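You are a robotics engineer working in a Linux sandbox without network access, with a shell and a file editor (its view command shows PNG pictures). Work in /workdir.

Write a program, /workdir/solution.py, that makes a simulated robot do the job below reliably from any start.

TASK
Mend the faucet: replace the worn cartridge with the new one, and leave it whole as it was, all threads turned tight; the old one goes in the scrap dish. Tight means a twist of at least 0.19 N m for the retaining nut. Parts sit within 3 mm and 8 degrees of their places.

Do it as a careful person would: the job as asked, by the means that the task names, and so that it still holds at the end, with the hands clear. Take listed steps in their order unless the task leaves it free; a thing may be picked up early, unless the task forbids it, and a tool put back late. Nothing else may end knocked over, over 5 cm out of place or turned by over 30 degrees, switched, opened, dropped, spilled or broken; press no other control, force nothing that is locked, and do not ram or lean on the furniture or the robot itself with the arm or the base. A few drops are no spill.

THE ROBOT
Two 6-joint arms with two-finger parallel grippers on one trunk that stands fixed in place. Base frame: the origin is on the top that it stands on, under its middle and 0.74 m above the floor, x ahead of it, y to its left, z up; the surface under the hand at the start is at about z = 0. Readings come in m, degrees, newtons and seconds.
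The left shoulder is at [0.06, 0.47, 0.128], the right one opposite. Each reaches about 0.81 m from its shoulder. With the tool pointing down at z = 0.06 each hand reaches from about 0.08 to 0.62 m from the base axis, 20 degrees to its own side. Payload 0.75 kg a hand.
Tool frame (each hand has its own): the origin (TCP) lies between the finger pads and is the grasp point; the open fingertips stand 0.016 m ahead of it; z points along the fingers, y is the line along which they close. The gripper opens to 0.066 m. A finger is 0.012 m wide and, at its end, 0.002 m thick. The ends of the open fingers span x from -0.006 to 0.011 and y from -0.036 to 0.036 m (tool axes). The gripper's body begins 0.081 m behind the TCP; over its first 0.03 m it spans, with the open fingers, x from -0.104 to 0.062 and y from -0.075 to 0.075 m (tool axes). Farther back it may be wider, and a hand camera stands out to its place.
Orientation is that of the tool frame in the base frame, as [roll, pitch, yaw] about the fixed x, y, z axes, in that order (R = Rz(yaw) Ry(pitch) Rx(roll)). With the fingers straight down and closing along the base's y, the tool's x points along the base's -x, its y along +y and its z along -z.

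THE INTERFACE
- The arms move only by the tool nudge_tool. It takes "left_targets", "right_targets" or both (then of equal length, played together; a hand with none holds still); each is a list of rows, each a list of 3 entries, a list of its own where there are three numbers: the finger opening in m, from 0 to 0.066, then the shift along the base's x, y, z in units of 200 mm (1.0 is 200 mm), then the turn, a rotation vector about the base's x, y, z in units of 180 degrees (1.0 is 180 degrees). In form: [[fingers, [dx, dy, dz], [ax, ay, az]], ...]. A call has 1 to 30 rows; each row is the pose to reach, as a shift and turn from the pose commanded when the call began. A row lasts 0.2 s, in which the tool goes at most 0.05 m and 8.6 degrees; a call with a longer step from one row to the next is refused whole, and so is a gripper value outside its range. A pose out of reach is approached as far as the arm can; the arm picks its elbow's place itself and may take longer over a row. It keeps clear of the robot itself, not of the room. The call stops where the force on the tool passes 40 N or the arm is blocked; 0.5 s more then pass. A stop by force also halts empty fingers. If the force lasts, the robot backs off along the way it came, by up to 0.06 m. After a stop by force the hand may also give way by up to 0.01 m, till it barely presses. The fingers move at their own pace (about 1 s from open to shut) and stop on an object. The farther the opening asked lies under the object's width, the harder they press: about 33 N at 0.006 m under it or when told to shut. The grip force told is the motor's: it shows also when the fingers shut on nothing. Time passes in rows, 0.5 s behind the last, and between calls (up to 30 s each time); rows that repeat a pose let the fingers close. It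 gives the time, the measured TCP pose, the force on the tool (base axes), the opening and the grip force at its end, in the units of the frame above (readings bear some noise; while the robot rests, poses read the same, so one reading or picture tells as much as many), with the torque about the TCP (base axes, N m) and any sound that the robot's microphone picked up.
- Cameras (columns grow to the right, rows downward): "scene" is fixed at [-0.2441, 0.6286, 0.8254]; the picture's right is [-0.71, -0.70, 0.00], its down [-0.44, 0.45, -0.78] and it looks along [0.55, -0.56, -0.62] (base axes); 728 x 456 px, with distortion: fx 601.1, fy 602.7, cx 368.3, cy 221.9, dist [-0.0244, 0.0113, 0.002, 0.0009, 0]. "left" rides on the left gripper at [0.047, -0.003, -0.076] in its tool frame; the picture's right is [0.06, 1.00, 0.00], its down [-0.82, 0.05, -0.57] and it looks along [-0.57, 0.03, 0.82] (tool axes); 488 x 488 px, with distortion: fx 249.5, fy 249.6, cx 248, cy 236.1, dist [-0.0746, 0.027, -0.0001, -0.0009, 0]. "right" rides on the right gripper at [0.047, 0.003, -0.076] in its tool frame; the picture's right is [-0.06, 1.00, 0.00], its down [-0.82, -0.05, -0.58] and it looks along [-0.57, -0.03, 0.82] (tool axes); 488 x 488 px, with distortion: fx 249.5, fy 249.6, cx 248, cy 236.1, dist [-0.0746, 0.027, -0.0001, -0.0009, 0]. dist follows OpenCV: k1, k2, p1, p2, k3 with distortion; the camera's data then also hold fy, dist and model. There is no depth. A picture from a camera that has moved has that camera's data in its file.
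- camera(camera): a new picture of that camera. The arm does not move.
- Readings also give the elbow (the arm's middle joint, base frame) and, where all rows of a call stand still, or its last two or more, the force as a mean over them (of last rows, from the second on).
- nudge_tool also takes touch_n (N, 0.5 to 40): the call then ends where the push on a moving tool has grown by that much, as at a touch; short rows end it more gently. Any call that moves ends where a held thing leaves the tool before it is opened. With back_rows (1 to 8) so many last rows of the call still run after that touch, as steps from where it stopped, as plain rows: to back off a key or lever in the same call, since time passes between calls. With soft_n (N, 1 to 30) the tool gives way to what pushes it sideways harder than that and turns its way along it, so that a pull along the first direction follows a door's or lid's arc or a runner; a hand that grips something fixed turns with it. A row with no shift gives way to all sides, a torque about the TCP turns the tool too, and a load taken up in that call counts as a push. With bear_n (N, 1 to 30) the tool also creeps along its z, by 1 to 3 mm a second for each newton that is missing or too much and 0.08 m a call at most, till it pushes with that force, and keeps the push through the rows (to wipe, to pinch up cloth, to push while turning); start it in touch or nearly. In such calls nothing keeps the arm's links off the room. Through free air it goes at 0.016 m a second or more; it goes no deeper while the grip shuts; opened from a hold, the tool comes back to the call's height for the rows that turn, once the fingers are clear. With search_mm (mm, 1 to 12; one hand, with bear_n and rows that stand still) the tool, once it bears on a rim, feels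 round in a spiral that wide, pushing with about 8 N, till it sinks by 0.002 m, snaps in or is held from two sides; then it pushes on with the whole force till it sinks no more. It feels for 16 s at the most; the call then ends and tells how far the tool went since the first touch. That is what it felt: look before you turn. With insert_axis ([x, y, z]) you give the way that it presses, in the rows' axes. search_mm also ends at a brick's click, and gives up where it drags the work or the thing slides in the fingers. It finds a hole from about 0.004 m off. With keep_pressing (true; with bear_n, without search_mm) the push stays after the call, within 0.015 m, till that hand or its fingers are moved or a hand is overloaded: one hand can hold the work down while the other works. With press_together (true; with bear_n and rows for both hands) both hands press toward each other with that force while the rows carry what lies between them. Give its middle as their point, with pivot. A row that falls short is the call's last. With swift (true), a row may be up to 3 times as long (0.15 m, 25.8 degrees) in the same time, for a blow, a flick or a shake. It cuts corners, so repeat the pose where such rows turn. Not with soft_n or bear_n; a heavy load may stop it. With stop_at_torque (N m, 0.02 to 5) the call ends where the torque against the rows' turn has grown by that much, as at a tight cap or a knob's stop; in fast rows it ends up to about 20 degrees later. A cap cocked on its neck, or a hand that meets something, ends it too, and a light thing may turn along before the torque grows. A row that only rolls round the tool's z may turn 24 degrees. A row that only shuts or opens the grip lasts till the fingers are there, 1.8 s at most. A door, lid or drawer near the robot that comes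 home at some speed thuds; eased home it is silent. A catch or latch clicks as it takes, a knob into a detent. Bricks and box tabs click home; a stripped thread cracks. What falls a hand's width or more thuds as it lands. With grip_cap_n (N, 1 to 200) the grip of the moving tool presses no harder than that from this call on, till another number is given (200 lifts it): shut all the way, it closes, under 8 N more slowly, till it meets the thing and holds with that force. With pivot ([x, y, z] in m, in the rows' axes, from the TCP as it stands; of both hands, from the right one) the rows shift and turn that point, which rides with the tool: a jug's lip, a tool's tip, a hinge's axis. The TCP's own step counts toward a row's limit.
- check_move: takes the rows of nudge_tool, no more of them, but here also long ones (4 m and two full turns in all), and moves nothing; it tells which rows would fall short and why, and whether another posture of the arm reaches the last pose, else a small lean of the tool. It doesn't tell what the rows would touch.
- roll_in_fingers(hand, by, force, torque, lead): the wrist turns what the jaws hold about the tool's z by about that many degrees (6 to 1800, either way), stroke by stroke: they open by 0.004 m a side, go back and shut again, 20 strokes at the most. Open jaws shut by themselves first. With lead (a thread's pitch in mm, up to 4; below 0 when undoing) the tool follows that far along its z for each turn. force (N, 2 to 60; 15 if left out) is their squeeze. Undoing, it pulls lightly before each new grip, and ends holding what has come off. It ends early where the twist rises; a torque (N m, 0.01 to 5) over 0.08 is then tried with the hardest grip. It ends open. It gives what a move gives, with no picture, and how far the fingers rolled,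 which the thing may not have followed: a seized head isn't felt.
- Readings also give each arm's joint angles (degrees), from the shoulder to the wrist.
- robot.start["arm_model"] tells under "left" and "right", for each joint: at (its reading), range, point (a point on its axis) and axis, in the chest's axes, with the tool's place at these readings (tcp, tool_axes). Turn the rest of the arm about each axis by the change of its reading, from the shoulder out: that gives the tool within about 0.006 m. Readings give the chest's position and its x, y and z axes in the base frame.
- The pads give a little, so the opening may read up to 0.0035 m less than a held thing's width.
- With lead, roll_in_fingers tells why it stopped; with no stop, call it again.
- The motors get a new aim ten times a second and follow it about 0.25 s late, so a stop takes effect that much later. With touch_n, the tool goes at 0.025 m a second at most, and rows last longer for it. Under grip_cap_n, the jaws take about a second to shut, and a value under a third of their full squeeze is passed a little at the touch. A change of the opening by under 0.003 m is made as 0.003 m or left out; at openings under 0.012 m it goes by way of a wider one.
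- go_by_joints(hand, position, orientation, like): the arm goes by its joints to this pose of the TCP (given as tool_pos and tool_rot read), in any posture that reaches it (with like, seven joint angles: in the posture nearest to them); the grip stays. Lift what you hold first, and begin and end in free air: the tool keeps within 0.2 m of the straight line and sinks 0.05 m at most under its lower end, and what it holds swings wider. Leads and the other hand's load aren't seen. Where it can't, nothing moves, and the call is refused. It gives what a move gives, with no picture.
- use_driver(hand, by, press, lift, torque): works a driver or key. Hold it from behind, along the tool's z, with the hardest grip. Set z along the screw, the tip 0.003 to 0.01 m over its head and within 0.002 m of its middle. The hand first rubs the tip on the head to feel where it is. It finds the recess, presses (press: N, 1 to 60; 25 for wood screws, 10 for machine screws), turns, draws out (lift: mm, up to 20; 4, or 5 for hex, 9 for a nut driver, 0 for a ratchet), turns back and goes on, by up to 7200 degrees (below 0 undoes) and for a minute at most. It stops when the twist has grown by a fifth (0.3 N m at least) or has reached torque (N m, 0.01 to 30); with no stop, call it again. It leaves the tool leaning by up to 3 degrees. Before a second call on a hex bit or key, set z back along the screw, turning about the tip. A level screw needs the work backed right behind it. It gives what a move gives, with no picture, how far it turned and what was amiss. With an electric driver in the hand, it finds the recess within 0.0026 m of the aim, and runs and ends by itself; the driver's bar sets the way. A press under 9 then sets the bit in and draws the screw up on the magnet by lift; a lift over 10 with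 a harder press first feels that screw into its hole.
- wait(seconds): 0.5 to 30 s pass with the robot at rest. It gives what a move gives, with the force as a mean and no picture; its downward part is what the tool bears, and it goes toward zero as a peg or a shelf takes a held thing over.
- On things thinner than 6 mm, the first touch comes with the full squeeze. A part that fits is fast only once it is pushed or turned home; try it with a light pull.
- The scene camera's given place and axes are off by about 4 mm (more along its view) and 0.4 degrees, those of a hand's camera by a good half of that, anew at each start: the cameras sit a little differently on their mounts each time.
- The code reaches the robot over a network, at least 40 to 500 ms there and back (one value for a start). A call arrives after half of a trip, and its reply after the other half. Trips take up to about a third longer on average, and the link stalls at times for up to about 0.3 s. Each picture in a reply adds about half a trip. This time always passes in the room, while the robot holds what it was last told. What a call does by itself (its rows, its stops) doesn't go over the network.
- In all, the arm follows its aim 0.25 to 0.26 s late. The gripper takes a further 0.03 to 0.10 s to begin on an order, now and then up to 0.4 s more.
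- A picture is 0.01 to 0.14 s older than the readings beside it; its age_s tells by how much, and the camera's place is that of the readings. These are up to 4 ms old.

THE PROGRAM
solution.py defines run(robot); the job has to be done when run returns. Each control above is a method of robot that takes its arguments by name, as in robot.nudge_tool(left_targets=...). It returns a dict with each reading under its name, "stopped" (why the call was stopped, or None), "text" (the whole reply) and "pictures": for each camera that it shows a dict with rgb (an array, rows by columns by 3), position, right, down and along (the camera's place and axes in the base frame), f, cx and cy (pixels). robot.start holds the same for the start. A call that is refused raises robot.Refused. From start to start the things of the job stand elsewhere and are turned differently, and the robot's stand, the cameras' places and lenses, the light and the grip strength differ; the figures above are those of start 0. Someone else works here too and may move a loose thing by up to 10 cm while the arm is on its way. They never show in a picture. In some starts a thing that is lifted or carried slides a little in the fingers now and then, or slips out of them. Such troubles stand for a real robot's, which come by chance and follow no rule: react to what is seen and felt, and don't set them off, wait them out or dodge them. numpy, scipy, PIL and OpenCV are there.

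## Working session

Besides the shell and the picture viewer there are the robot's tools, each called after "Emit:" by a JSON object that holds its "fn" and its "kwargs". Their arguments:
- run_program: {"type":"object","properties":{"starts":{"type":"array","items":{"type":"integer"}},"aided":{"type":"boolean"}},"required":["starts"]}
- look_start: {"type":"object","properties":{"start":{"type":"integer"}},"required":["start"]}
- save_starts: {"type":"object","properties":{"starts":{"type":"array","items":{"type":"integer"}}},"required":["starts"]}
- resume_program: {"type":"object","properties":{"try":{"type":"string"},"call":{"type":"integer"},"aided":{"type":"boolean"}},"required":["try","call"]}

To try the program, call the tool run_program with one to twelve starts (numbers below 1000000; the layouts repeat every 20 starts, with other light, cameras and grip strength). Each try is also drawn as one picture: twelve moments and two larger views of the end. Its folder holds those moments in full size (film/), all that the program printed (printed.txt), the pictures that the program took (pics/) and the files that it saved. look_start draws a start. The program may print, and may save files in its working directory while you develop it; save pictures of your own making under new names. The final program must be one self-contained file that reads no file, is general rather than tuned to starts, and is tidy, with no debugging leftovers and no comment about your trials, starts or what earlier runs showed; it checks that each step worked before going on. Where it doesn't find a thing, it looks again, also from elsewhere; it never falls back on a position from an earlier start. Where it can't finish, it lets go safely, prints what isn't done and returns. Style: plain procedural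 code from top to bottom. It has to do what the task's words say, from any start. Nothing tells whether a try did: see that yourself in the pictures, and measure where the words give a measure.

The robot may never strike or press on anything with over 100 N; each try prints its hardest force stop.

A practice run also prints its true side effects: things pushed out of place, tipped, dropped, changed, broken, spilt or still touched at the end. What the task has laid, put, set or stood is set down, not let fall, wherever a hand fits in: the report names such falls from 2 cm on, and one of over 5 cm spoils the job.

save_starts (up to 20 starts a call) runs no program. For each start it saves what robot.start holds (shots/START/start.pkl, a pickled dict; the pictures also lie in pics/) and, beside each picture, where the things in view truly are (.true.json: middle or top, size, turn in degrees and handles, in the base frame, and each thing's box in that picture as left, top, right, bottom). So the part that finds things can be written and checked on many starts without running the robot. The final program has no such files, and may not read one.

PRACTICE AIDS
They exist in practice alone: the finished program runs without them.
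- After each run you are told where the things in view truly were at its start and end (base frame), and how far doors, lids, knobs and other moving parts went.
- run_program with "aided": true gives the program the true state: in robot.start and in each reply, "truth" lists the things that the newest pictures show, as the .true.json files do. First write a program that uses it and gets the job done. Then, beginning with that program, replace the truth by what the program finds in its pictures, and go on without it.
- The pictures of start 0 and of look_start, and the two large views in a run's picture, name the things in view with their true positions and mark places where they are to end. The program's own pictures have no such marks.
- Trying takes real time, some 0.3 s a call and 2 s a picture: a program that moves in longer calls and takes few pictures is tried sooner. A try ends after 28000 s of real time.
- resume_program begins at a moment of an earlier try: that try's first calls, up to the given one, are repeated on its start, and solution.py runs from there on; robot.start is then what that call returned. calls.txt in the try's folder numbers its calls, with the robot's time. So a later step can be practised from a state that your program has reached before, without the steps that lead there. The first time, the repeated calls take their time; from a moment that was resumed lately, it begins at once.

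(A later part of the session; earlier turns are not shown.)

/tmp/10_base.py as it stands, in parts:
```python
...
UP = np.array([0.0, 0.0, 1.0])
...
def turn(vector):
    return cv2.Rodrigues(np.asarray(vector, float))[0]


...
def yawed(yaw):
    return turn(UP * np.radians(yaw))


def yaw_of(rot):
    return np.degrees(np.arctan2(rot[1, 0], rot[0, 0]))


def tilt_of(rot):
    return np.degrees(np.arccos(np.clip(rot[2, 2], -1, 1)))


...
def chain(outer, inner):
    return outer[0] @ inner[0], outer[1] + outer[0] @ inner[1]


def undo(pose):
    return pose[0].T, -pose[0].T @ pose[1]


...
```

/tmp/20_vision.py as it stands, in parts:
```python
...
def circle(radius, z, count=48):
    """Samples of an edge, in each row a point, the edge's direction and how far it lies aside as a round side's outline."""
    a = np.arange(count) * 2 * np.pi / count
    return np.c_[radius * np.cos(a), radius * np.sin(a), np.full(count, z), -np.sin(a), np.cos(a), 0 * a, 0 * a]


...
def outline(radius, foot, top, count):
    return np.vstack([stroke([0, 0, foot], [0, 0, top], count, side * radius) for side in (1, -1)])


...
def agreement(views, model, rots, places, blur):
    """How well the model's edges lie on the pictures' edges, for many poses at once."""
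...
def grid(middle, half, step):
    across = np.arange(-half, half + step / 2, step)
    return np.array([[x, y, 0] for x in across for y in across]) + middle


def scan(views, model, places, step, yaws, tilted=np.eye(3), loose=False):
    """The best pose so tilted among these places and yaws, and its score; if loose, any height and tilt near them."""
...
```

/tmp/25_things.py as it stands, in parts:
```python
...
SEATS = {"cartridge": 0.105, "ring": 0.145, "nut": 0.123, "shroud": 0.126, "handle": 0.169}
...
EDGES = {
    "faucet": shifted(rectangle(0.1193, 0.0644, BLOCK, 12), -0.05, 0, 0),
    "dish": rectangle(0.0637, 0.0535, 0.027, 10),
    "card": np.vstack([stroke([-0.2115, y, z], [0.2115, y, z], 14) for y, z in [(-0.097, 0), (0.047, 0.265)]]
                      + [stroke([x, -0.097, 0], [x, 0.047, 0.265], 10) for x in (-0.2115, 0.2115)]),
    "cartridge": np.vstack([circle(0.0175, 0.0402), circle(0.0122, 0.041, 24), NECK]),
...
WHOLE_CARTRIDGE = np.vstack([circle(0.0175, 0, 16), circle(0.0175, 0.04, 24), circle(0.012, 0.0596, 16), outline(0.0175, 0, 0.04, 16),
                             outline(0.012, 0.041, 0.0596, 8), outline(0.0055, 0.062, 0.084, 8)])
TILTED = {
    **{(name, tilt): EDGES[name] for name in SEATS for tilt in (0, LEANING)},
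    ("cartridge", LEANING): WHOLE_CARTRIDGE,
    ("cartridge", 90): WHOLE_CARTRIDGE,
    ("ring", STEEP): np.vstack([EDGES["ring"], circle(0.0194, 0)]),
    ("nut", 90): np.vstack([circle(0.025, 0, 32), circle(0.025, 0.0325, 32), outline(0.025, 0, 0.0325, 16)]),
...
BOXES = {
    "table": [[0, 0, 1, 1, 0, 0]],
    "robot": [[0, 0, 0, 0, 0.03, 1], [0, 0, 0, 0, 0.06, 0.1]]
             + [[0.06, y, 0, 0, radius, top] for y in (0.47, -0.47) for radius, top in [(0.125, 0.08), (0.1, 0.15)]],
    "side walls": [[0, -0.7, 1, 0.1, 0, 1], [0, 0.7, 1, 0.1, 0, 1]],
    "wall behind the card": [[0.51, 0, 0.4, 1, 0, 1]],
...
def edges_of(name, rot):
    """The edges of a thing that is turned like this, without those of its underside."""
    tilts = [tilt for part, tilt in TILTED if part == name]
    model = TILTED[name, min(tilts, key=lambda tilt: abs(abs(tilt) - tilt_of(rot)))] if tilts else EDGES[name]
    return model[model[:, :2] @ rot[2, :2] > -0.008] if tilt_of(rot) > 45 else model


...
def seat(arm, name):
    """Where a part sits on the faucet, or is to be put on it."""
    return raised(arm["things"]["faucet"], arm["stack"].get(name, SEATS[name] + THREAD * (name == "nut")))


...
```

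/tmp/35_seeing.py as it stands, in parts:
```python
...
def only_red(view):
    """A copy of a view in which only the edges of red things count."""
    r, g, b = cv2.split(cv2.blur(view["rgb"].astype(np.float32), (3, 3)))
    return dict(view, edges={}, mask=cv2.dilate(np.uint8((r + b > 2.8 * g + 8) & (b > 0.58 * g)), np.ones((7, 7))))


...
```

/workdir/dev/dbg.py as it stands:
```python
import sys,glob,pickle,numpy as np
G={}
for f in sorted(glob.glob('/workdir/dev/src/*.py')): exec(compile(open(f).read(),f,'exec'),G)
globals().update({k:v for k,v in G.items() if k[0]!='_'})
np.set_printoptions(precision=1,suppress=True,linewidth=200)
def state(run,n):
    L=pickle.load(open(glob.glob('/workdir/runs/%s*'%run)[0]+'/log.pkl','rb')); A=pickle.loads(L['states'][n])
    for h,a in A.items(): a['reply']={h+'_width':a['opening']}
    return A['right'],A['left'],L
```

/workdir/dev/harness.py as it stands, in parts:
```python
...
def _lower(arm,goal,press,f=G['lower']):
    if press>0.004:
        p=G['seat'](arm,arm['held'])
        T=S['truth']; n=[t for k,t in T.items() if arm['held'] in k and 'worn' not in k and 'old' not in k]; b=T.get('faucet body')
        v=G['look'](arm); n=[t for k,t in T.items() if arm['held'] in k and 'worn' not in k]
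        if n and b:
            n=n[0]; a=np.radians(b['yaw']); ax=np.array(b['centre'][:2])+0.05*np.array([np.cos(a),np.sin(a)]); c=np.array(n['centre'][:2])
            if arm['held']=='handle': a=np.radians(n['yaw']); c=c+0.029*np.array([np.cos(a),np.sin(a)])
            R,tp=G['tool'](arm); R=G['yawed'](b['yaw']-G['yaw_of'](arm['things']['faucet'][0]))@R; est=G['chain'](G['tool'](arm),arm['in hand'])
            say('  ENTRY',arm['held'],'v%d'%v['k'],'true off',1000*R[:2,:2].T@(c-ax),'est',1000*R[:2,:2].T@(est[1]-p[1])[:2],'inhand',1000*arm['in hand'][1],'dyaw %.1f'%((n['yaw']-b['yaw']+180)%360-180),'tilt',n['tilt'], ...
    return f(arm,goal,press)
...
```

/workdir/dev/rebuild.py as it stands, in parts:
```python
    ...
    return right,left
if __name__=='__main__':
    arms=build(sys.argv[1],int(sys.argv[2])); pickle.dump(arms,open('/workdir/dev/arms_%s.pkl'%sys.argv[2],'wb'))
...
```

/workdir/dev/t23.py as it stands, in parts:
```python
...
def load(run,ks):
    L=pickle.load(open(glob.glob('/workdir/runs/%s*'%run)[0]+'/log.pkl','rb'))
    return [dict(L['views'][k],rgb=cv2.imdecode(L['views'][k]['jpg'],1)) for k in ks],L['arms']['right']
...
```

View /workdir/v/a.png

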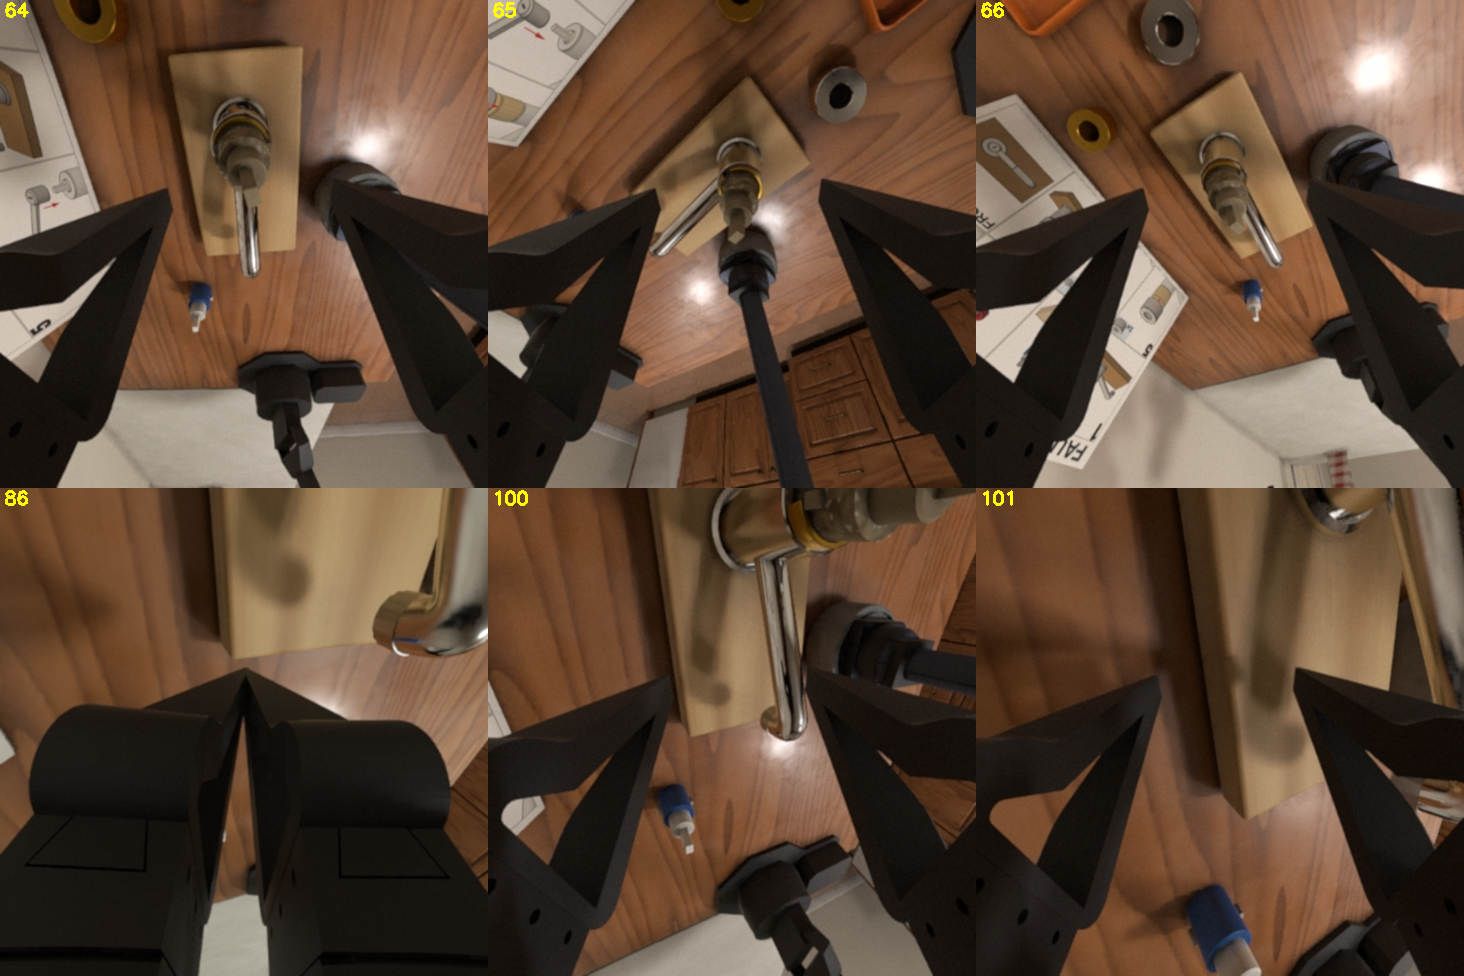

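```bash
cd /workdir/dev; cat > t31.py <<'E'
from dbg import *
import cv2,time
r,l,L=state('069_start178',270)
def V(k):
    v=dict(L['views'][k]); v['rgb']=cv2.imdecode(v['jpg'],1); v['edges']={}; v['mask']=1; return v
def P(p): return '%s y%.0f t%s'%(p[1]*1000,yaw_of(p[0]),np.degrees(p[0][:2,2]))
upper=np.vstack([circle(0.0175, 0.04, 24), circle(0.012, 0.0596, 16), outline(0.0175, 0.012, 0.04, 12),outline(0.012, 0.041, 0.0596, 8), outline(0.0055, 0.062, 0.084, 8)])
for ks in ([65,66,67],[64,65,66,67]):
  views=[V(k) for k in ks]
  for nm,m in [('whole',WHOLE_CARTRIDGE),('upper',upper),('top',EDGES['cartridge'])]:
    for tilt in (-28,-12,0):
        step=0.003
        feet=np.vstack([grid(seat(r,'cartridge')[1]+UP*h,0.016,step) for h in np.arange(-step,0.04,step)])
        T=turn([0,np.radians(tilt),0]); t=time.time()
        p,s=scan(views,m[::2],feet,step,np.arange(0,360,10),T,True); print(ks,nm,tilt,'%.2f'%s,P(p),'%.1f'%(time.time()-t))
print(P(r['things']['faucet']))
E
python t31.py; ls /workdir/runs | sed -n '/^05[3-9]/p;/^06/p' | tr '\n' ' '
```

```text
[65, 66, 67] whole -28 0.40 [ 166.9 -104.9  118.1] y-39 t[-21.1  14.5] 1.9
[65, 66, 67] whole -12 0.63 [149.6 -97.3 115.8] y-79 t[-4.1  6.8] 1.7
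[65, 66, 67] whole 0 0.63 [149.5 -97.2 116.2] y-30 t[-4.   6.7] 1.5
[65, 66, 67] upper -28 0.47 [ 167.5 -105.2  118.4] y-40 t[-21.3  14.6] 1.2
[65, 66, 67] upper -12 0.67 [149.4 -97.3 115.4] y-79 t[-3.8  6.8] 1.3
[65, 66, 67] upper 0 0.67 [149.2 -97.  115.1] y99 t[-3.7  6.3] 1.3
[65, 66, 67] top -28 0.35 [ 162.5 -102.8  116.3] y-54 t[-13.5  11. ] 1.1
[65, 66, 67] top -12 0.61 [149.7 -97.6 114.8] y-76 t[-4.1  6.9] 1.1
[65, 66, 67] top 0 0.47 [148.8 -97.4 114.3] y41 t[-3.1  7.1] 1.1
[64, 65, 66, 67] whole -28 0.51 [ 152.6 -100.6  115. ] y-78 t[-7.2 10.1] 2.5
[64, 65, 66, 67] whole -12 0.60 [149.9 -97.6 115.6] y-77 t[-4.4  6.9] 2.2
[64, 65, 66, 67] whole 0 0.52 [144.7 -92.1 110.4] y-19 t[2.6 0.3] 2.5
[64, 65, 66, 67] upper -28 0.50 [ 151.4 -100.   113.2] y-73 t[-6.5 10.2] 2.2
[64, 65, 66, 67] upper -12 0.62 [149.2 -97.  114.8] y-51 t[-3.8  6.3] 2.3
[64, 65, 66, 67] upper 0 0.55 [143.8 -91.4 111. ] y162 t[ 3.7 -0.6] 2.3
[64, 65, 66, 67] top -28 0.31 [134.4 -74.8 127. ] y138 t[ 18.1 -26.8] 1.9
[64, 65, 66, 67] top -12 0.58 [149.5 -96.7 114.6] y-69 t[-3.9  6.3] 1.8
[64, 65, 66, 67] top 0 0.55 [149.5 -96.6 115. ] y123 t[-4.2  6. ] 1.8
[148.4 -96.4   0.8] y-86 t[0. 0.]
054_start164 055_start164 056_start166 056_start167 056_start168 056_start169 056_start170 056_start171 057_start166 058_start167 059_start170 060_start171 061_start166 062_start171 063_start172 063_start173 063_start174 063_start175 063_start176 063_start177 064_start300 064_start301 064_start302 064_start303 064_start304 064_start305 066_start300 067_start300 068_start300 069_start178 069_start179 069_start180 069_start181 069_start182 069_start183 
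```

```bash
cd /workdir/dev; cat > t32.py <<'E'
# collect labelled search candidates with per-sample agreement
from dbg import *
import cv2,os
from multiprocessing import Pool
def samples(views,model,rot,place):
    out=[]
    for v in views:
        s=np.array([agreement([v],model[i:i+1],rot,place[None],0.7)[0] for i in range(len(model))]); out.append(s)
    return np.array(out)
def which(model):
    for (n,t),m in TILTED.items():
        if (np.abs(m[:,None,:]-model[None,:,:]).sum(2).min(0)<1e-9).all(): return n
def one(f):
    L=pickle.load(open(f,'rb')); cache={}; out=[]
    def V(k):
        if k not in cache:
            v=dict(L['views'][k]); v['rgb']=cv2.imdecode(v['jpg'],1); v['edges']={}; v['mask']=1; cache[k]=v
        return cache[k]
    for i,(ks,model,p,(pose,score),spread) in enumerate(L['fits']):
        if spread is not None or score<0.36: continue
        name=which(model)
        if not name: continue
        v0=L['views'][ks[-1]]; tr=L['views'][max(ks)]['truth']
        if 'faucet body' not in tr or v0['n'] not in L['states']: continue
        A=pickle.loads(L['states'][v0['n']]); a=A[v0['hand']]
        if 'faucet' not in a['things']: continue
        b=tr['faucet body']; y=np.radians(b['yaw']); F=(yawed(b['yaw']),np.array([b['centre'][0]+0.05*np.cos(y),b['centre'][1]+0.05*np.sin(y),0]))
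        w=chain(chain(F,undo(a['things']['faucet'])),pose)
        c=w[1]+w[0]@{'handle':[-0.029,0,0.019]}.get(name,[0,0,BOXES[name][-1][5]/2])
        ts=[t for k,t in tr.items() if name in k]
        if not ts: continue
        t=min(ts,key=lambda t:np.linalg.norm(c-t['centre'])); d=np.linalg.norm(c-t['centre']); dt=abs(tilt_of(pose[0])-t['tilt'])
        views=[V(k) for k in ks]
        if name=='ring': views=[only_red(v) for v in views]
        full=edges_of(name,pose[0]) if tilt_of(pose[0])>45 or name!='cartridge' else (WHOLE_CARTRIDGE if model[:,6].any() else EDGES[name])
        out.append(dict(run=f.split('/')[3],i=i,name=name,d=d,dt=dt,tilt=tilt_of(pose[0]),z=pose[1][2],score=score,model=full,s=samples(views,full,*pose),who=t['name'],ks=ks,pose=pose))
    return out
if __name__=='__main__':
    fs=[f for f in sorted(glob.glob('/workdir/runs/*/log.pkl')) if int(f.split('/')[3][:3])>=44]
    with Pool(os.cpu_count()) as P: R=sum(P.map(one,fs,1),[])
    pickle.dump(R,open('cands.pkl','wb')); print(len(R))
E
nproc; time python t32.py
```

```text
2
1958
real	1m3.370s
user	1m52.050s
sys	0m4.332s
```

```bash
cd /workdir/dev; cat > t33.py <<'E'
from dbg import *
R=pickle.load(open('cands.pkl','rb'))
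np.set_printoptions(precision=2)
def groups(r):
    m=r['model']; straight=abs(m[:,6])>0
    return straight
def F(r):
    s=r['s']; m=r['model']; st=abs(m[:,6])>0; p=s.mean(0)
    out={'score':r['score'],'mean':s.mean(),'clip.7':np.clip(s,-1,0.7).mean(),'clip0.7':np.clip(s,0,0.7).mean(),'sqrt':np.sqrt(np.clip(p,0,9)).mean()**2,
     'geo':np.exp(np.log(np.clip(p,0,9)+0.15).mean())-0.15}
    out['grp']=np.sqrt(max(p[st].mean(),0)*max(p[~st].mean(),0)) if st.any() else p.mean()
    out['grpmin']=min(p[st].mean(),p[~st].mean()) if st.any() else p.mean()
    k=[x.mean() for x in np.array_split(p,len(p)//8)]; out['chunk']=np.exp(np.log(np.clip(k,0,9)+0.1).mean())-0.1
    out['m-sd']=p.mean()-0.5*p.std()
    return out
for name in SEATS:
    T=[r for r in R if r['name']==name and r['d']<0.006 and r['dt']<9]; N=[r for r in R if r['name']==name and r['d']>0.03]
    print(name,len(T),len(N))
    if not T: continue
    FT=[F(r) for r in T]; FN=[F(r) for r in N]
    for k in FT[0]:
        t=np.array([f[k] for f in FT]); n=np.array([f[k] for f in FN]); 
        if len(n): print('  %-8s true p5,10,25,50'%k,np.percentile(t,[5,10,25,50]),'false p90,99,max',np.percentile(n,[90,99,100]),'true under false p99: %.2f'%(t<np.percentile(n,99)).mean())
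E
python t33.py
```

```text
cartridge 33 320
  score    true p5,10,25,50 [0.39 0.44 0.55 0.67] false p90,99,max [0.46 0.53 0.55] true under false p99: 0.21
  mean     true p5,10,25,50 [0.37 0.4  0.54 0.65] false p90,99,max [0.45 0.51 0.52] true under false p99: 0.21
  clip.7   true p5,10,25,50 [0.26 0.28 0.35 0.41] false p90,99,max [0.33 0.38 0.41] true under false p99: 0.42
  clip0.7  true p5,10,25,50 [0.35 0.37 0.42 0.47] false p90,99,max [0.4  0.44 0.46] true under false p99: 0.27
  sqrt     true p5,10,25,50 [0.29 0.33 0.47 0.58] false p90,99,max [0.39 0.43 0.45] true under false p99: 0.21
  geo      true p5,10,25,50 [0.3  0.33 0.45 0.56] false p90,99,max [0.38 0.42 0.43] true under false p99: 0.21
  grp      true p5,10,25,50 [0.35 0.37 0.42 0.62] false p90,99,max [0.33 0.42 0.48] true under false p99: 0.27
  grpmin   true p5,10,25,50 [0.17 0.21 0.37 0.49] false p90,99,max [0.2  0.37 0.41] true under false p99: 0.27
  chunk    true p5,10,25,50 [0.3  0.34 0.46 0.6 ] false p90,99,max [0.35 0.4  0.41] true under false p99: 0.18
  m-sd     true p5,10,25,50 [0.17 0.22 0.31 0.45] false p90,99,max [0.23 0.29 0.3 ] true under false p99: 0.18
ring 18 440
  score    true p5,10,25,50 [0.56 0.57 0.64 1.05] false p90,99,max [0.71 0.99 1.07] true under false p99: 0.39
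  mean     true p5,10,25,50 [0.55 0.57 0.6  1.03] false p90,99,max [0. 0. 0.] true under false p99: 0.00
  clip.7   true p5,10,25,50 [0.37 0.41 0.43 0.65] false p90,99,max [0. 0. 0.] true under false p99: 0.00
  clip0.7  true p5,10,25,50 [0.38 0.41 0.43 0.65] false p90,99,max [0. 0. 0.] true under false p99: 0.00
  sqrt     true p5,10,25,50 [0.47 0.52 0.58 1.01] false p90,99,max [0. 0. 0.] true under false p99: 0.00
  geo      true p5,10,25,50 [0.46 0.5  0.57 1.  ] false p90,99,max [0. 0. 0.] true under false p99: 0.00
  grp      true p5,10,25,50 [0.55 0.57 0.6  1.03] false p90,99,max [0. 0. 0.] true under false p99: 0.00
  grpmin   true p5,10,25,50 [0.55 0.57 0.6  1.03] false p90,99,max [0. 0. 0.] true under false p99: 0.00
  chunk    true p5,10,25,50 [0.48 0.52 0.59 1.01] false p90,99,max [-0.  0.  0.] true under false p99: 0.00
  m-sd     true p5,10,25,50 [0.38 0.41 0.5  0.91] false p90,99,max [0. 0. 0.] true under false p99: 0.00
nut 29 172
  score    true p5,10,25,50 [0.44 0.44 0.63 1.01] false p90,99,max [0.57 0.93 1.11] true under false p99: 0.41
  mean     true p5,10,25,50 [0.45 0.45 0.63 1.01] false p90,99,max [0.53 0.67 0.72] true under false p99: 0.28
  clip.7   true p5,10,25,50 [0.27 0.27 0.4  0.58] false p90,99,max [0.32 0.42 0.45] true under false p99: 0.28
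  clip0.7  true p5,10,25,50 [0.27 0.28 0.41 0.6 ] false p90,99,max [0.38 0.46 0.48] true under false p99: 0.28
  sqrt     true p5,10,25,50 [0.36 0.37 0.59 0.98] false p90,99,max [0.46 0.62 0.68] true under false p99: 0.28
  geo      true p5,10,25,50 [0.35 0.36 0.58 0.93] false p90,99,max [0.45 0.6  0.66] true under false p99: 0.28
  grp      true p5,10,25,50 [0.45 0.45 0.63 1.01] false p90,99,max [0.5  0.67 0.72] true under false p99: 0.28
  grpmin   true p5,10,25,50 [0.4  0.4  0.61 1.01] false p90,99,max [0.5  0.67 0.72] true under false p99: 0.28
  chunk    true p5,10,25,50 [0.4  0.4  0.61 0.98] false p90,99,max [0.49 0.64 0.69] true under false p99: 0.28
  m-sd     true p5,10,25,50 [0.29 0.3  0.5  0.83] false p90,99,max [0.38 0.53 0.57] true under false p99: 0.28
shroud 20 16
  score    true p5,10,25,50 [0.9  0.96 1.02 1.08] false p90,99,max [0.55 0.63 0.65] true under false p99: 0.00
  mean     true p5,10,25,50 [0.91 0.95 1.01 1.06] false p90,99,max [0.53 0.63 0.64] true under false p99: 0.00
  clip.7   true p5,10,25,50 [0.55 0.56 0.56 0.58] false p90,99,max [0.33 0.38 0.39] true under false p99: 0.00
  clip0.7  true p5,10,25,50 [0.57 0.58 0.58 0.6 ] false p90,99,max [0.38 0.44 0.45] true under false p99: 0.00
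  sqrt     true p5,10,25,50 [0.87 0.92 0.95 1.01] false p90,99,max [0.43 0.47 0.48] true under false p99: 0.00
  geo      true p5,10,25,50 [0.85 0.9  0.92 0.98] false p90,99,max [0.42 0.45 0.45] true under false p99: 0.00
  grp      true p5,10,25,50 [0.91 0.95 1.01 1.06] false p90,99,max [0.49 0.52 0.52] true under false p99: 0.00
  grpmin   true p5,10,25,50 [0.91 0.95 1.01 1.06] false p90,99,max [0.39 0.46 0.46] true under false p99: 0.00
  chunk    true p5,10,25,50 [0.89 0.93 0.95 1.  ] false p90,99,max [0.43 0.45 0.45] true under false p99: 0.00
  m-sd     true p5,10,25,50 [0.75 0.79 0.81 0.86] false p90,99,max [0.32 0.38 0.38] true under false p99: 0.00
handle 52 652
  score    true p5,10,25,50 [0.46 0.49 0.63 0.93] false p90,99,max [0.53 0.75 1.07] true under false p99: 0.40
  mean     true p5,10,25,50 [0.47 0.48 0.6  0.9 ] false p90,99,max [0.48 0.72 1.1 ] true under false p99: 0.38
  clip.7   true p5,10,25,50 [0.28 0.31 0.37 0.51] false p90,99,max [0.32 0.43 0.56] true under false p99: 0.40
  clip0.7  true p5,10,25,50 [0.29 0.36 0.45 0.55] false p90,99,max [0.39 0.48 0.59] true under false p99: 0.37
  sqrt     true p5,10,25,50 [0.4  0.43 0.49 0.82] false p90,99,max [0.42 0.63 0.98] true under false p99: 0.38
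  geo      true p5,10,25,50 [0.39 0.42 0.46 0.76] false p90,99,max [0.4  0.61 0.92] true under false p99: 0.38
  grp      true p5,10,25,50 [0.47 0.49 0.61 0.9 ] false p90,99,max [0.48 0.72 1.1 ] true under false p99: 0.38
  grpmin   true p5,10,25,50 [0.41 0.46 0.54 0.9 ] false p90,99,max [0.48 0.72 1.1 ] true under false p99: 0.38
  chunk    true p5,10,25,50 [0.44 0.45 0.5  0.83] false p90,99,max [0.41 0.66 0.98] true under false p99: 0.38
  m-sd     true p5,10,25,50 [0.28 0.29 0.35 0.66] false p90,99,max [0.32 0.53 0.79] true under false p99: 0.38
```

```bash
cd /workdir/dev; cat >> t33.py <<'E'
print()
T=[r for r in R if r['name']=='cartridge' and r['d']<0.006 and r['dt']<9]; N=[r for r in R if r['name']=='cartridge' and r['d']>0.03]
def show(r):
    f=F(r); print(r['run'],r['i'],r['who'][:4],len(r['ks']),'tilt %3.0f z %3.0f d %3.0f'%(r['tilt'],1000*r['z'],1000*r['d']),' '.join('%s %.2f'%(k,f[k]) for k in ('score','grp','grpmin','chunk')))
for r in sorted(T,key=lambda r:r['score']): show(r)
print()
for r in sorted(N,key=lambda r:-F(r)['grp'])[:14]: show(r)
print()
for r in sorted(N,key=lambda r:-r['score'])[:10]: show(r)
E
python t33.py | tail -60
```

```text
069_start178 540 worn 3 tilt   0 z 115 d   1 score 0.37 grp 0.37 grpmin 0.37 chunk 0.31
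069_start178 100 worn 3 tilt   0 z 115 d   2 score 0.39 grp 0.35 grpmin 0.35 chunk 0.29
069_start178 1031 worn 3 tilt   0 z 115 d   1 score 0.39 grp 0.36 grpmin 0.36 chunk 0.29
069_start178 688 worn 3 tilt   0 z 115 d   1 score 0.43 grp 0.39 grpmin 0.39 chunk 0.33
069_start178 419 worn 3 tilt  13 z 117 d   1 score 0.47 grp 0.45 grpmin 0.43 chunk 0.39
067_start300 26 worn 3 tilt  25 z 127 d   1 score 0.48 grp 0.44 grpmin 0.41 chunk 0.38
069_start178 1057 worn 3 tilt  11 z 116 d   1 score 0.49 grp 0.47 grpmin 0.43 chunk 0.43
049_start155 179 new  3 tilt  90 z  15 d   3 score 0.55 grp 0.32 grpmin 0.13 chunk 0.42
067_start300 41 worn 3 tilt  17 z 124 d   1 score 0.55 grp 0.53 grpmin 0.46 chunk 0.50
067_start300 2 worn 3 tilt  22 z 126 d   1 score 0.57 grp 0.51 grpmin 0.49 chunk 0.46
063_start174 94 worn 3 tilt   0 z  -0 d   1 score 0.58 grp 0.55 grpmin 0.55 chunk 0.48
049_start155 51 new  3 tilt  90 z  15 d   2 score 0.59 grp 0.42 grpmin 0.22 chunk 0.48
049_start155 77 new  3 tilt  90 z  15 d   3 score 0.61 grp 0.38 grpmin 0.17 chunk 0.46
049_start155 54 new  3 tilt  90 z  15 d   2 score 0.61 grp 0.38 grpmin 0.17 chunk 0.48
049_start155 107 new  3 tilt  90 z  15 d   2 score 0.61 grp 0.42 grpmin 0.20 chunk 0.51
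049_start155 156 new  3 tilt  90 z  15 d   2 score 0.62 grp 0.42 grpmin 0.21 chunk 0.50
069_start181 102 new  3 tilt   0 z 108 d   3 score 0.67 grp 0.65 grpmin 0.65 chunk 0.64
068_start300 2 worn 3 tilt  17 z 126 d   1 score 0.69 grp 0.62 grpmin 0.48 chunk 0.60
068_start300 7 worn 3 tilt   0 z   4 d   1 score 0.70 grp 0.69 grpmin 0.69 chunk 0.64
059_start170 10 new  3 tilt   0 z  -1 d   2 score 0.73 grp 0.72 grpmin 0.72 chunk 0.67
063_start173 118 new  3 tilt   0 z   1 d   1 score 0.78 grp 0.77 grpmin 0.77 chunk 0.67
049_start157 50 new  3 tilt   0 z  -1 d   2 score 0.81 grp 0.80 grpmin 0.80 chunk 0.78
063_start173 114 new  3 tilt  90 z  19 d   1 score 0.86 grp 0.80 grpmin 0.72 chunk 0.80
056_start169 107 new  3 tilt  90 z  17 d   2 score 0.88 grp 0.85 grpmin 0.84 chunk 0.81
056_start168 94 new  3 tilt   0 z   1 d   3 score 0.89 grp 0.87 grpmin 0.87 chunk 0.84
069_start179 129 new  3 tilt  24 z 124 d   1 score 0.90 grp 0.86 grpmin 0.78 chunk 0.84
069_start179 134 new  3 tilt   0 z   0 d   1 score 0.92 grp 0.89 grpmin 0.89 chunk 0.86
056_start169 111 new  3 tilt   0 z   1 d   2 score 0.92 grp 0.91 grpmin 0.91 chunk 0.88
056_start168 87 new  3 tilt  90 z  19 d   1 score 0.92 grp 0.71 grpmin 0.42 chunk 0.76
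049_start159 48 new  3 tilt   0 z  -2 d   3 score 0.94 grp 0.92 grpmin 0.92 chunk 0.88
063_start173 102 new  3 tilt   0 z   1 d   2 score 0.94 grp 0.92 grpmin 0.92 chunk 0.88
056_start168 76 new  3 tilt   0 z   2 d   4 score 0.96 grp 0.93 grpmin 0.93 chunk 0.91
059_start170 6 new  3 tilt  90 z  16 d   1 score 1.03 grp 0.88 grpmin 0.59 chunk 0.98

063_start173 113 new  3 tilt  25 z 102 d 171 score 0.54 grp 0.48 grpmin 0.39 chunk 0.34
056_start170 187 worn 3 tilt  33 z  99 d 255 score 0.52 grp 0.47 grpmin 0.39 chunk 0.39
056_start170 134 worn 3 tilt  33 z  99 d 255 score 0.49 grp 0.45 grpmin 0.36 chunk 0.36
049_start155 178 new  3 tilt  31 z   8 d  38 score 0.43 grp 0.42 grpmin 0.37 chunk 0.37
049_start155 53 new  3 tilt  22 z  95 d 168 score 0.46 grp 0.42 grpmin 0.41 chunk 0.30
056_start170 286 worn 3 tilt  32 z 101 d 255 score 0.44 grp 0.40 grpmin 0.34 chunk 0.35
069_start178 300 new  3 tilt  90 z  18 d 156 score 0.44 grp 0.40 grpmin 0.33 chunk 0.35
056_start170 252 new  3 tilt  28 z 144 d 272 score 0.46 grp 0.39 grpmin 0.29 chunk 0.33
069_start178 444 new  3 tilt  90 z  18 d 155 score 0.44 grp 0.39 grpmin 0.32 chunk 0.35
069_start178 152 new  3 tilt  90 z  18 d 155 score 0.43 grp 0.39 grpmin 0.33 chunk 0.34
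049_start155 155 new  3 tilt  29 z  97 d 167 score 0.43 grp 0.39 grpmin 0.37 chunk 0.29
069_start178 740 new  3 tilt  90 z  18 d 156 score 0.42 grp 0.38 grpmin 0.31 chunk 0.33
059_start170 11 new  3 tilt  22 z  42 d 159 score 0.44 grp 0.37 grpmin 0.27 chunk 0.35
049_start155 52 new  3 tilt   0 z  -3 d  39 score 0.38 grp 0.37 grpmin 0.37 chunk 0.33

056_start170 145 worn 3 tilt  90 z  18 d 154 score 0.55 grp 0.30 grpmin 0.13 chunk 0.28
056_start170 198 worn 3 tilt  90 z  18 d 154 score 0.55 grp 0.31 grpmin 0.14 chunk 0.29
063_start173 113 new  3 tilt  25 z 102 d 171 score 0.54 grp 0.48 grpmin 0.39 chunk 0.34
056_start168 78 new  3 tilt  90 z  50 d 219 score 0.53 grp 0.23 grpmin 0.07 chunk 0.33
056_start170 187 worn 3 tilt  33 z  99 d 255 score 0.52 grp 0.47 grpmin 0.39 chunk 0.39
049_start155 134 new  3 tilt  90 z  16 d 171 score 0.51 grp 0.00 grpmin -0.01 chunk 0.35
069_start178 438 new  3 tilt  90 z  18 d 126 score 0.51 grp 0.24 grpmin 0.08 chunk 0.41
069_start178 423 new  3 tilt  90 z  18 d 127 score 0.51 grp 0.23 grpmin 0.07 chunk 0.41
069_start178 586 new  3 tilt  90 z  18 d 130 score 0.51 grp 0.18 grpmin 0.04 chunk 0.39
069_start178 571 new  3 tilt  90 z  18 d 130 score 0.51 grp 0.18 grpmin 0.04 chunk 0.39
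```

```bash
cd /workdir/dev; sed -e 's/if spread is not None or score<0.36: continue/if spread is None or tilt_of(p[0])<10 or round(spread[0],4) not in (0.006,0.005,0.003) or spread[0]!=spread[1] or score<0.2: continue/' -e 's/cands.pkl/sights.pkl/' -e 's/full=edges_of.*/full=model/' -e "s/if name=='ring': views.*//" t32.py > t34.py; python t34.py; cat > t35.py <<'E'
from dbg import *
R=pickle.load(open('sights.pkl','rb'))
def ch(r):
    p=r['s'].mean(0); k=[x.mean() for x in np.array_split(p,len(p)//8)]; return np.exp(np.log(np.clip(k,0,9)+0.1).mean())-0.1
for lab,S in (('TRUE',[r for r in R if r['d']<0.009 and r['dt']<15]),('FALSE',[r for r in R if r['d']>0.02 and r['score']>0.33])):
    print(lab,len(S))
    for r in sorted(S,key=ch)[:28] if lab=='TRUE' else sorted(S,key=ch)[-28:]: print(r['run'],r['i'],r['name'],len(r['ks']),'tilt %3.0f z %3.0f d %3.0f dt %.0f'%(r['tilt'],1000*r['z'],1000*r['d'],r['dt']),'%.2f %.2f'%(r['score'],ch(r)))
E
python t35.py
```

```text
134
TRUE 89
063_start172 80 nut 2 tilt 180 z  33 d   1 dt 0 0.44 0.34
063_start173 41 shroud 1 tilt  90 z  32 d   7 dt 0 0.65 0.36
060_start171 115 handle 2 tilt  90 z  16 d   8 dt 6 0.42 0.37
049_start154 74 nut 2 tilt 180 z  38 d   2 dt 0 0.52 0.37
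056_start169 56 nut 1 tilt  90 z  25 d   6 dt 0 0.54 0.39
063_start172 79 nut 1 tilt 180 z  33 d   2 dt 0 0.59 0.40
063_start177 547 handle 2 tilt  84 z  15 d   4 dt 0 0.48 0.42
056_start166 41 handle 2 tilt 173 z  29 d   3 dt 0 0.52 0.42
063_start173 42 shroud 2 tilt  90 z  29 d   3 dt 0 0.57 0.43
056_start169 57 nut 2 tilt  90 z  26 d   3 dt 0 0.56 0.44
063_start172 42 shroud 2 tilt  90 z  30 d   2 dt 0 0.65 0.45
069_start179 131 cartridge 1 tilt  24 z 124 d   2 dt 1 0.63 0.46
069_start179 132 cartridge 2 tilt  24 z 123 d   1 dt 1 0.65 0.46
060_start171 131 handle 2 tilt  29 z  12 d   3 dt 1 0.57 0.48
062_start171 118 handle 2 tilt  84 z  18 d   2 dt 0 0.55 0.48
062_start171 117 handle 1 tilt  84 z  16 d   5 dt 0 0.67 0.52
060_start171 123 handle 2 tilt  28 z  13 d   5 dt 2 0.63 0.55
056_start166 40 handle 1 tilt 173 z  29 d   2 dt 0 0.78 0.56
060_start171 112 handle 2 tilt  84 z  17 d   1 dt 0 0.69 0.57
063_start172 41 shroud 1 tilt  90 z  30 d   2 dt 0 0.73 0.59
063_start177 546 handle 1 tilt  84 z  15 d   4 dt 0 0.71 0.61
068_start300 5 cartridge 2 tilt  17 z 125 d   1 dt 0 0.73 0.62
060_start171 105 handle 1 tilt  84 z  16 d   1 dt 0 0.75 0.63
062_start171 105 handle 1 tilt  84 z  16 d   3 dt 0 0.74 0.63
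060_start171 111 handle 1 tilt  84 z  16 d   1 dt 0 0.77 0.63
068_start300 4 cartridge 1 tilt  17 z 126 d   1 dt 0 0.81 0.63
060_start171 114 handle 1 tilt  90 z  16 d   8 dt 6 0.71 0.65
049_start154 73 nut 1 tilt 180 z  37 d   2 dt 0 0.88 0.67
FALSE 22
050_start154 264 handle 1 tilt  40 z  11 d 410 dt 133 0.35 0.20
069_start178 1030 cartridge 1 tilt  90 z  18 d 166 dt 82 0.42 0.23
063_start177 539 handle 1 tilt  44 z   6 d  22 dt 40 0.35 0.24
069_start178 489 cartridge 1 tilt  90 z  16 d 129 dt 90 0.35 0.24
069_start178 245 cartridge 1 tilt  90 z  49 d 150 dt 82 0.35 0.25
069_start178 637 cartridge 1 tilt  90 z  16 d 134 dt 90 0.39 0.26
069_start178 685 cartridge 1 tilt  90 z  49 d 143 dt 82 0.36 0.26
069_start178 537 cartridge 1 tilt  90 z  49 d 142 dt 82 0.37 0.26
069_start178 393 cartridge 1 tilt  90 z  49 d 142 dt 82 0.36 0.26
069_start178 879 cartridge 1 tilt  90 z  16 d 129 dt 90 0.38 0.27
069_start178 785 cartridge 1 tilt  90 z  16 d 134 dt 90 0.41 0.28
056_start166 409 ring 1 tilt  46 z  37 d 246 dt 62 0.36 0.28
069_start178 197 cartridge 1 tilt  90 z  16 d 131 dt 90 0.38 0.30
069_start178 345 cartridge 1 tilt  90 z  16 d 135 dt 90 0.38 0.30
056_start166 627 ring 2 tilt  31 z  22 d 198 dt 77 0.41 0.31
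056_start166 626 ring 1 tilt  31 z  27 d 195 dt 77 0.40 0.32
057_start166 82 ring 1 tilt  74 z  13 d 510 dt 34 1.04 0.53
057_start166 298 ring 1 tilt  75 z  18 d  93 dt 33 0.68 0.58
057_start166 25 ring 1 tilt  76 z  17 d 135 dt 32 0.65 0.60
057_start166 21 ring 1 tilt  77 z  19 d 144 dt 31 0.67 0.62
057_start166 3 ring 1 tilt  76 z  18 d  49 dt 32 1.01 0.92
057_start166 17 ring 1 tilt  76 z  17 d 150 dt 32 1.03 1.02
```

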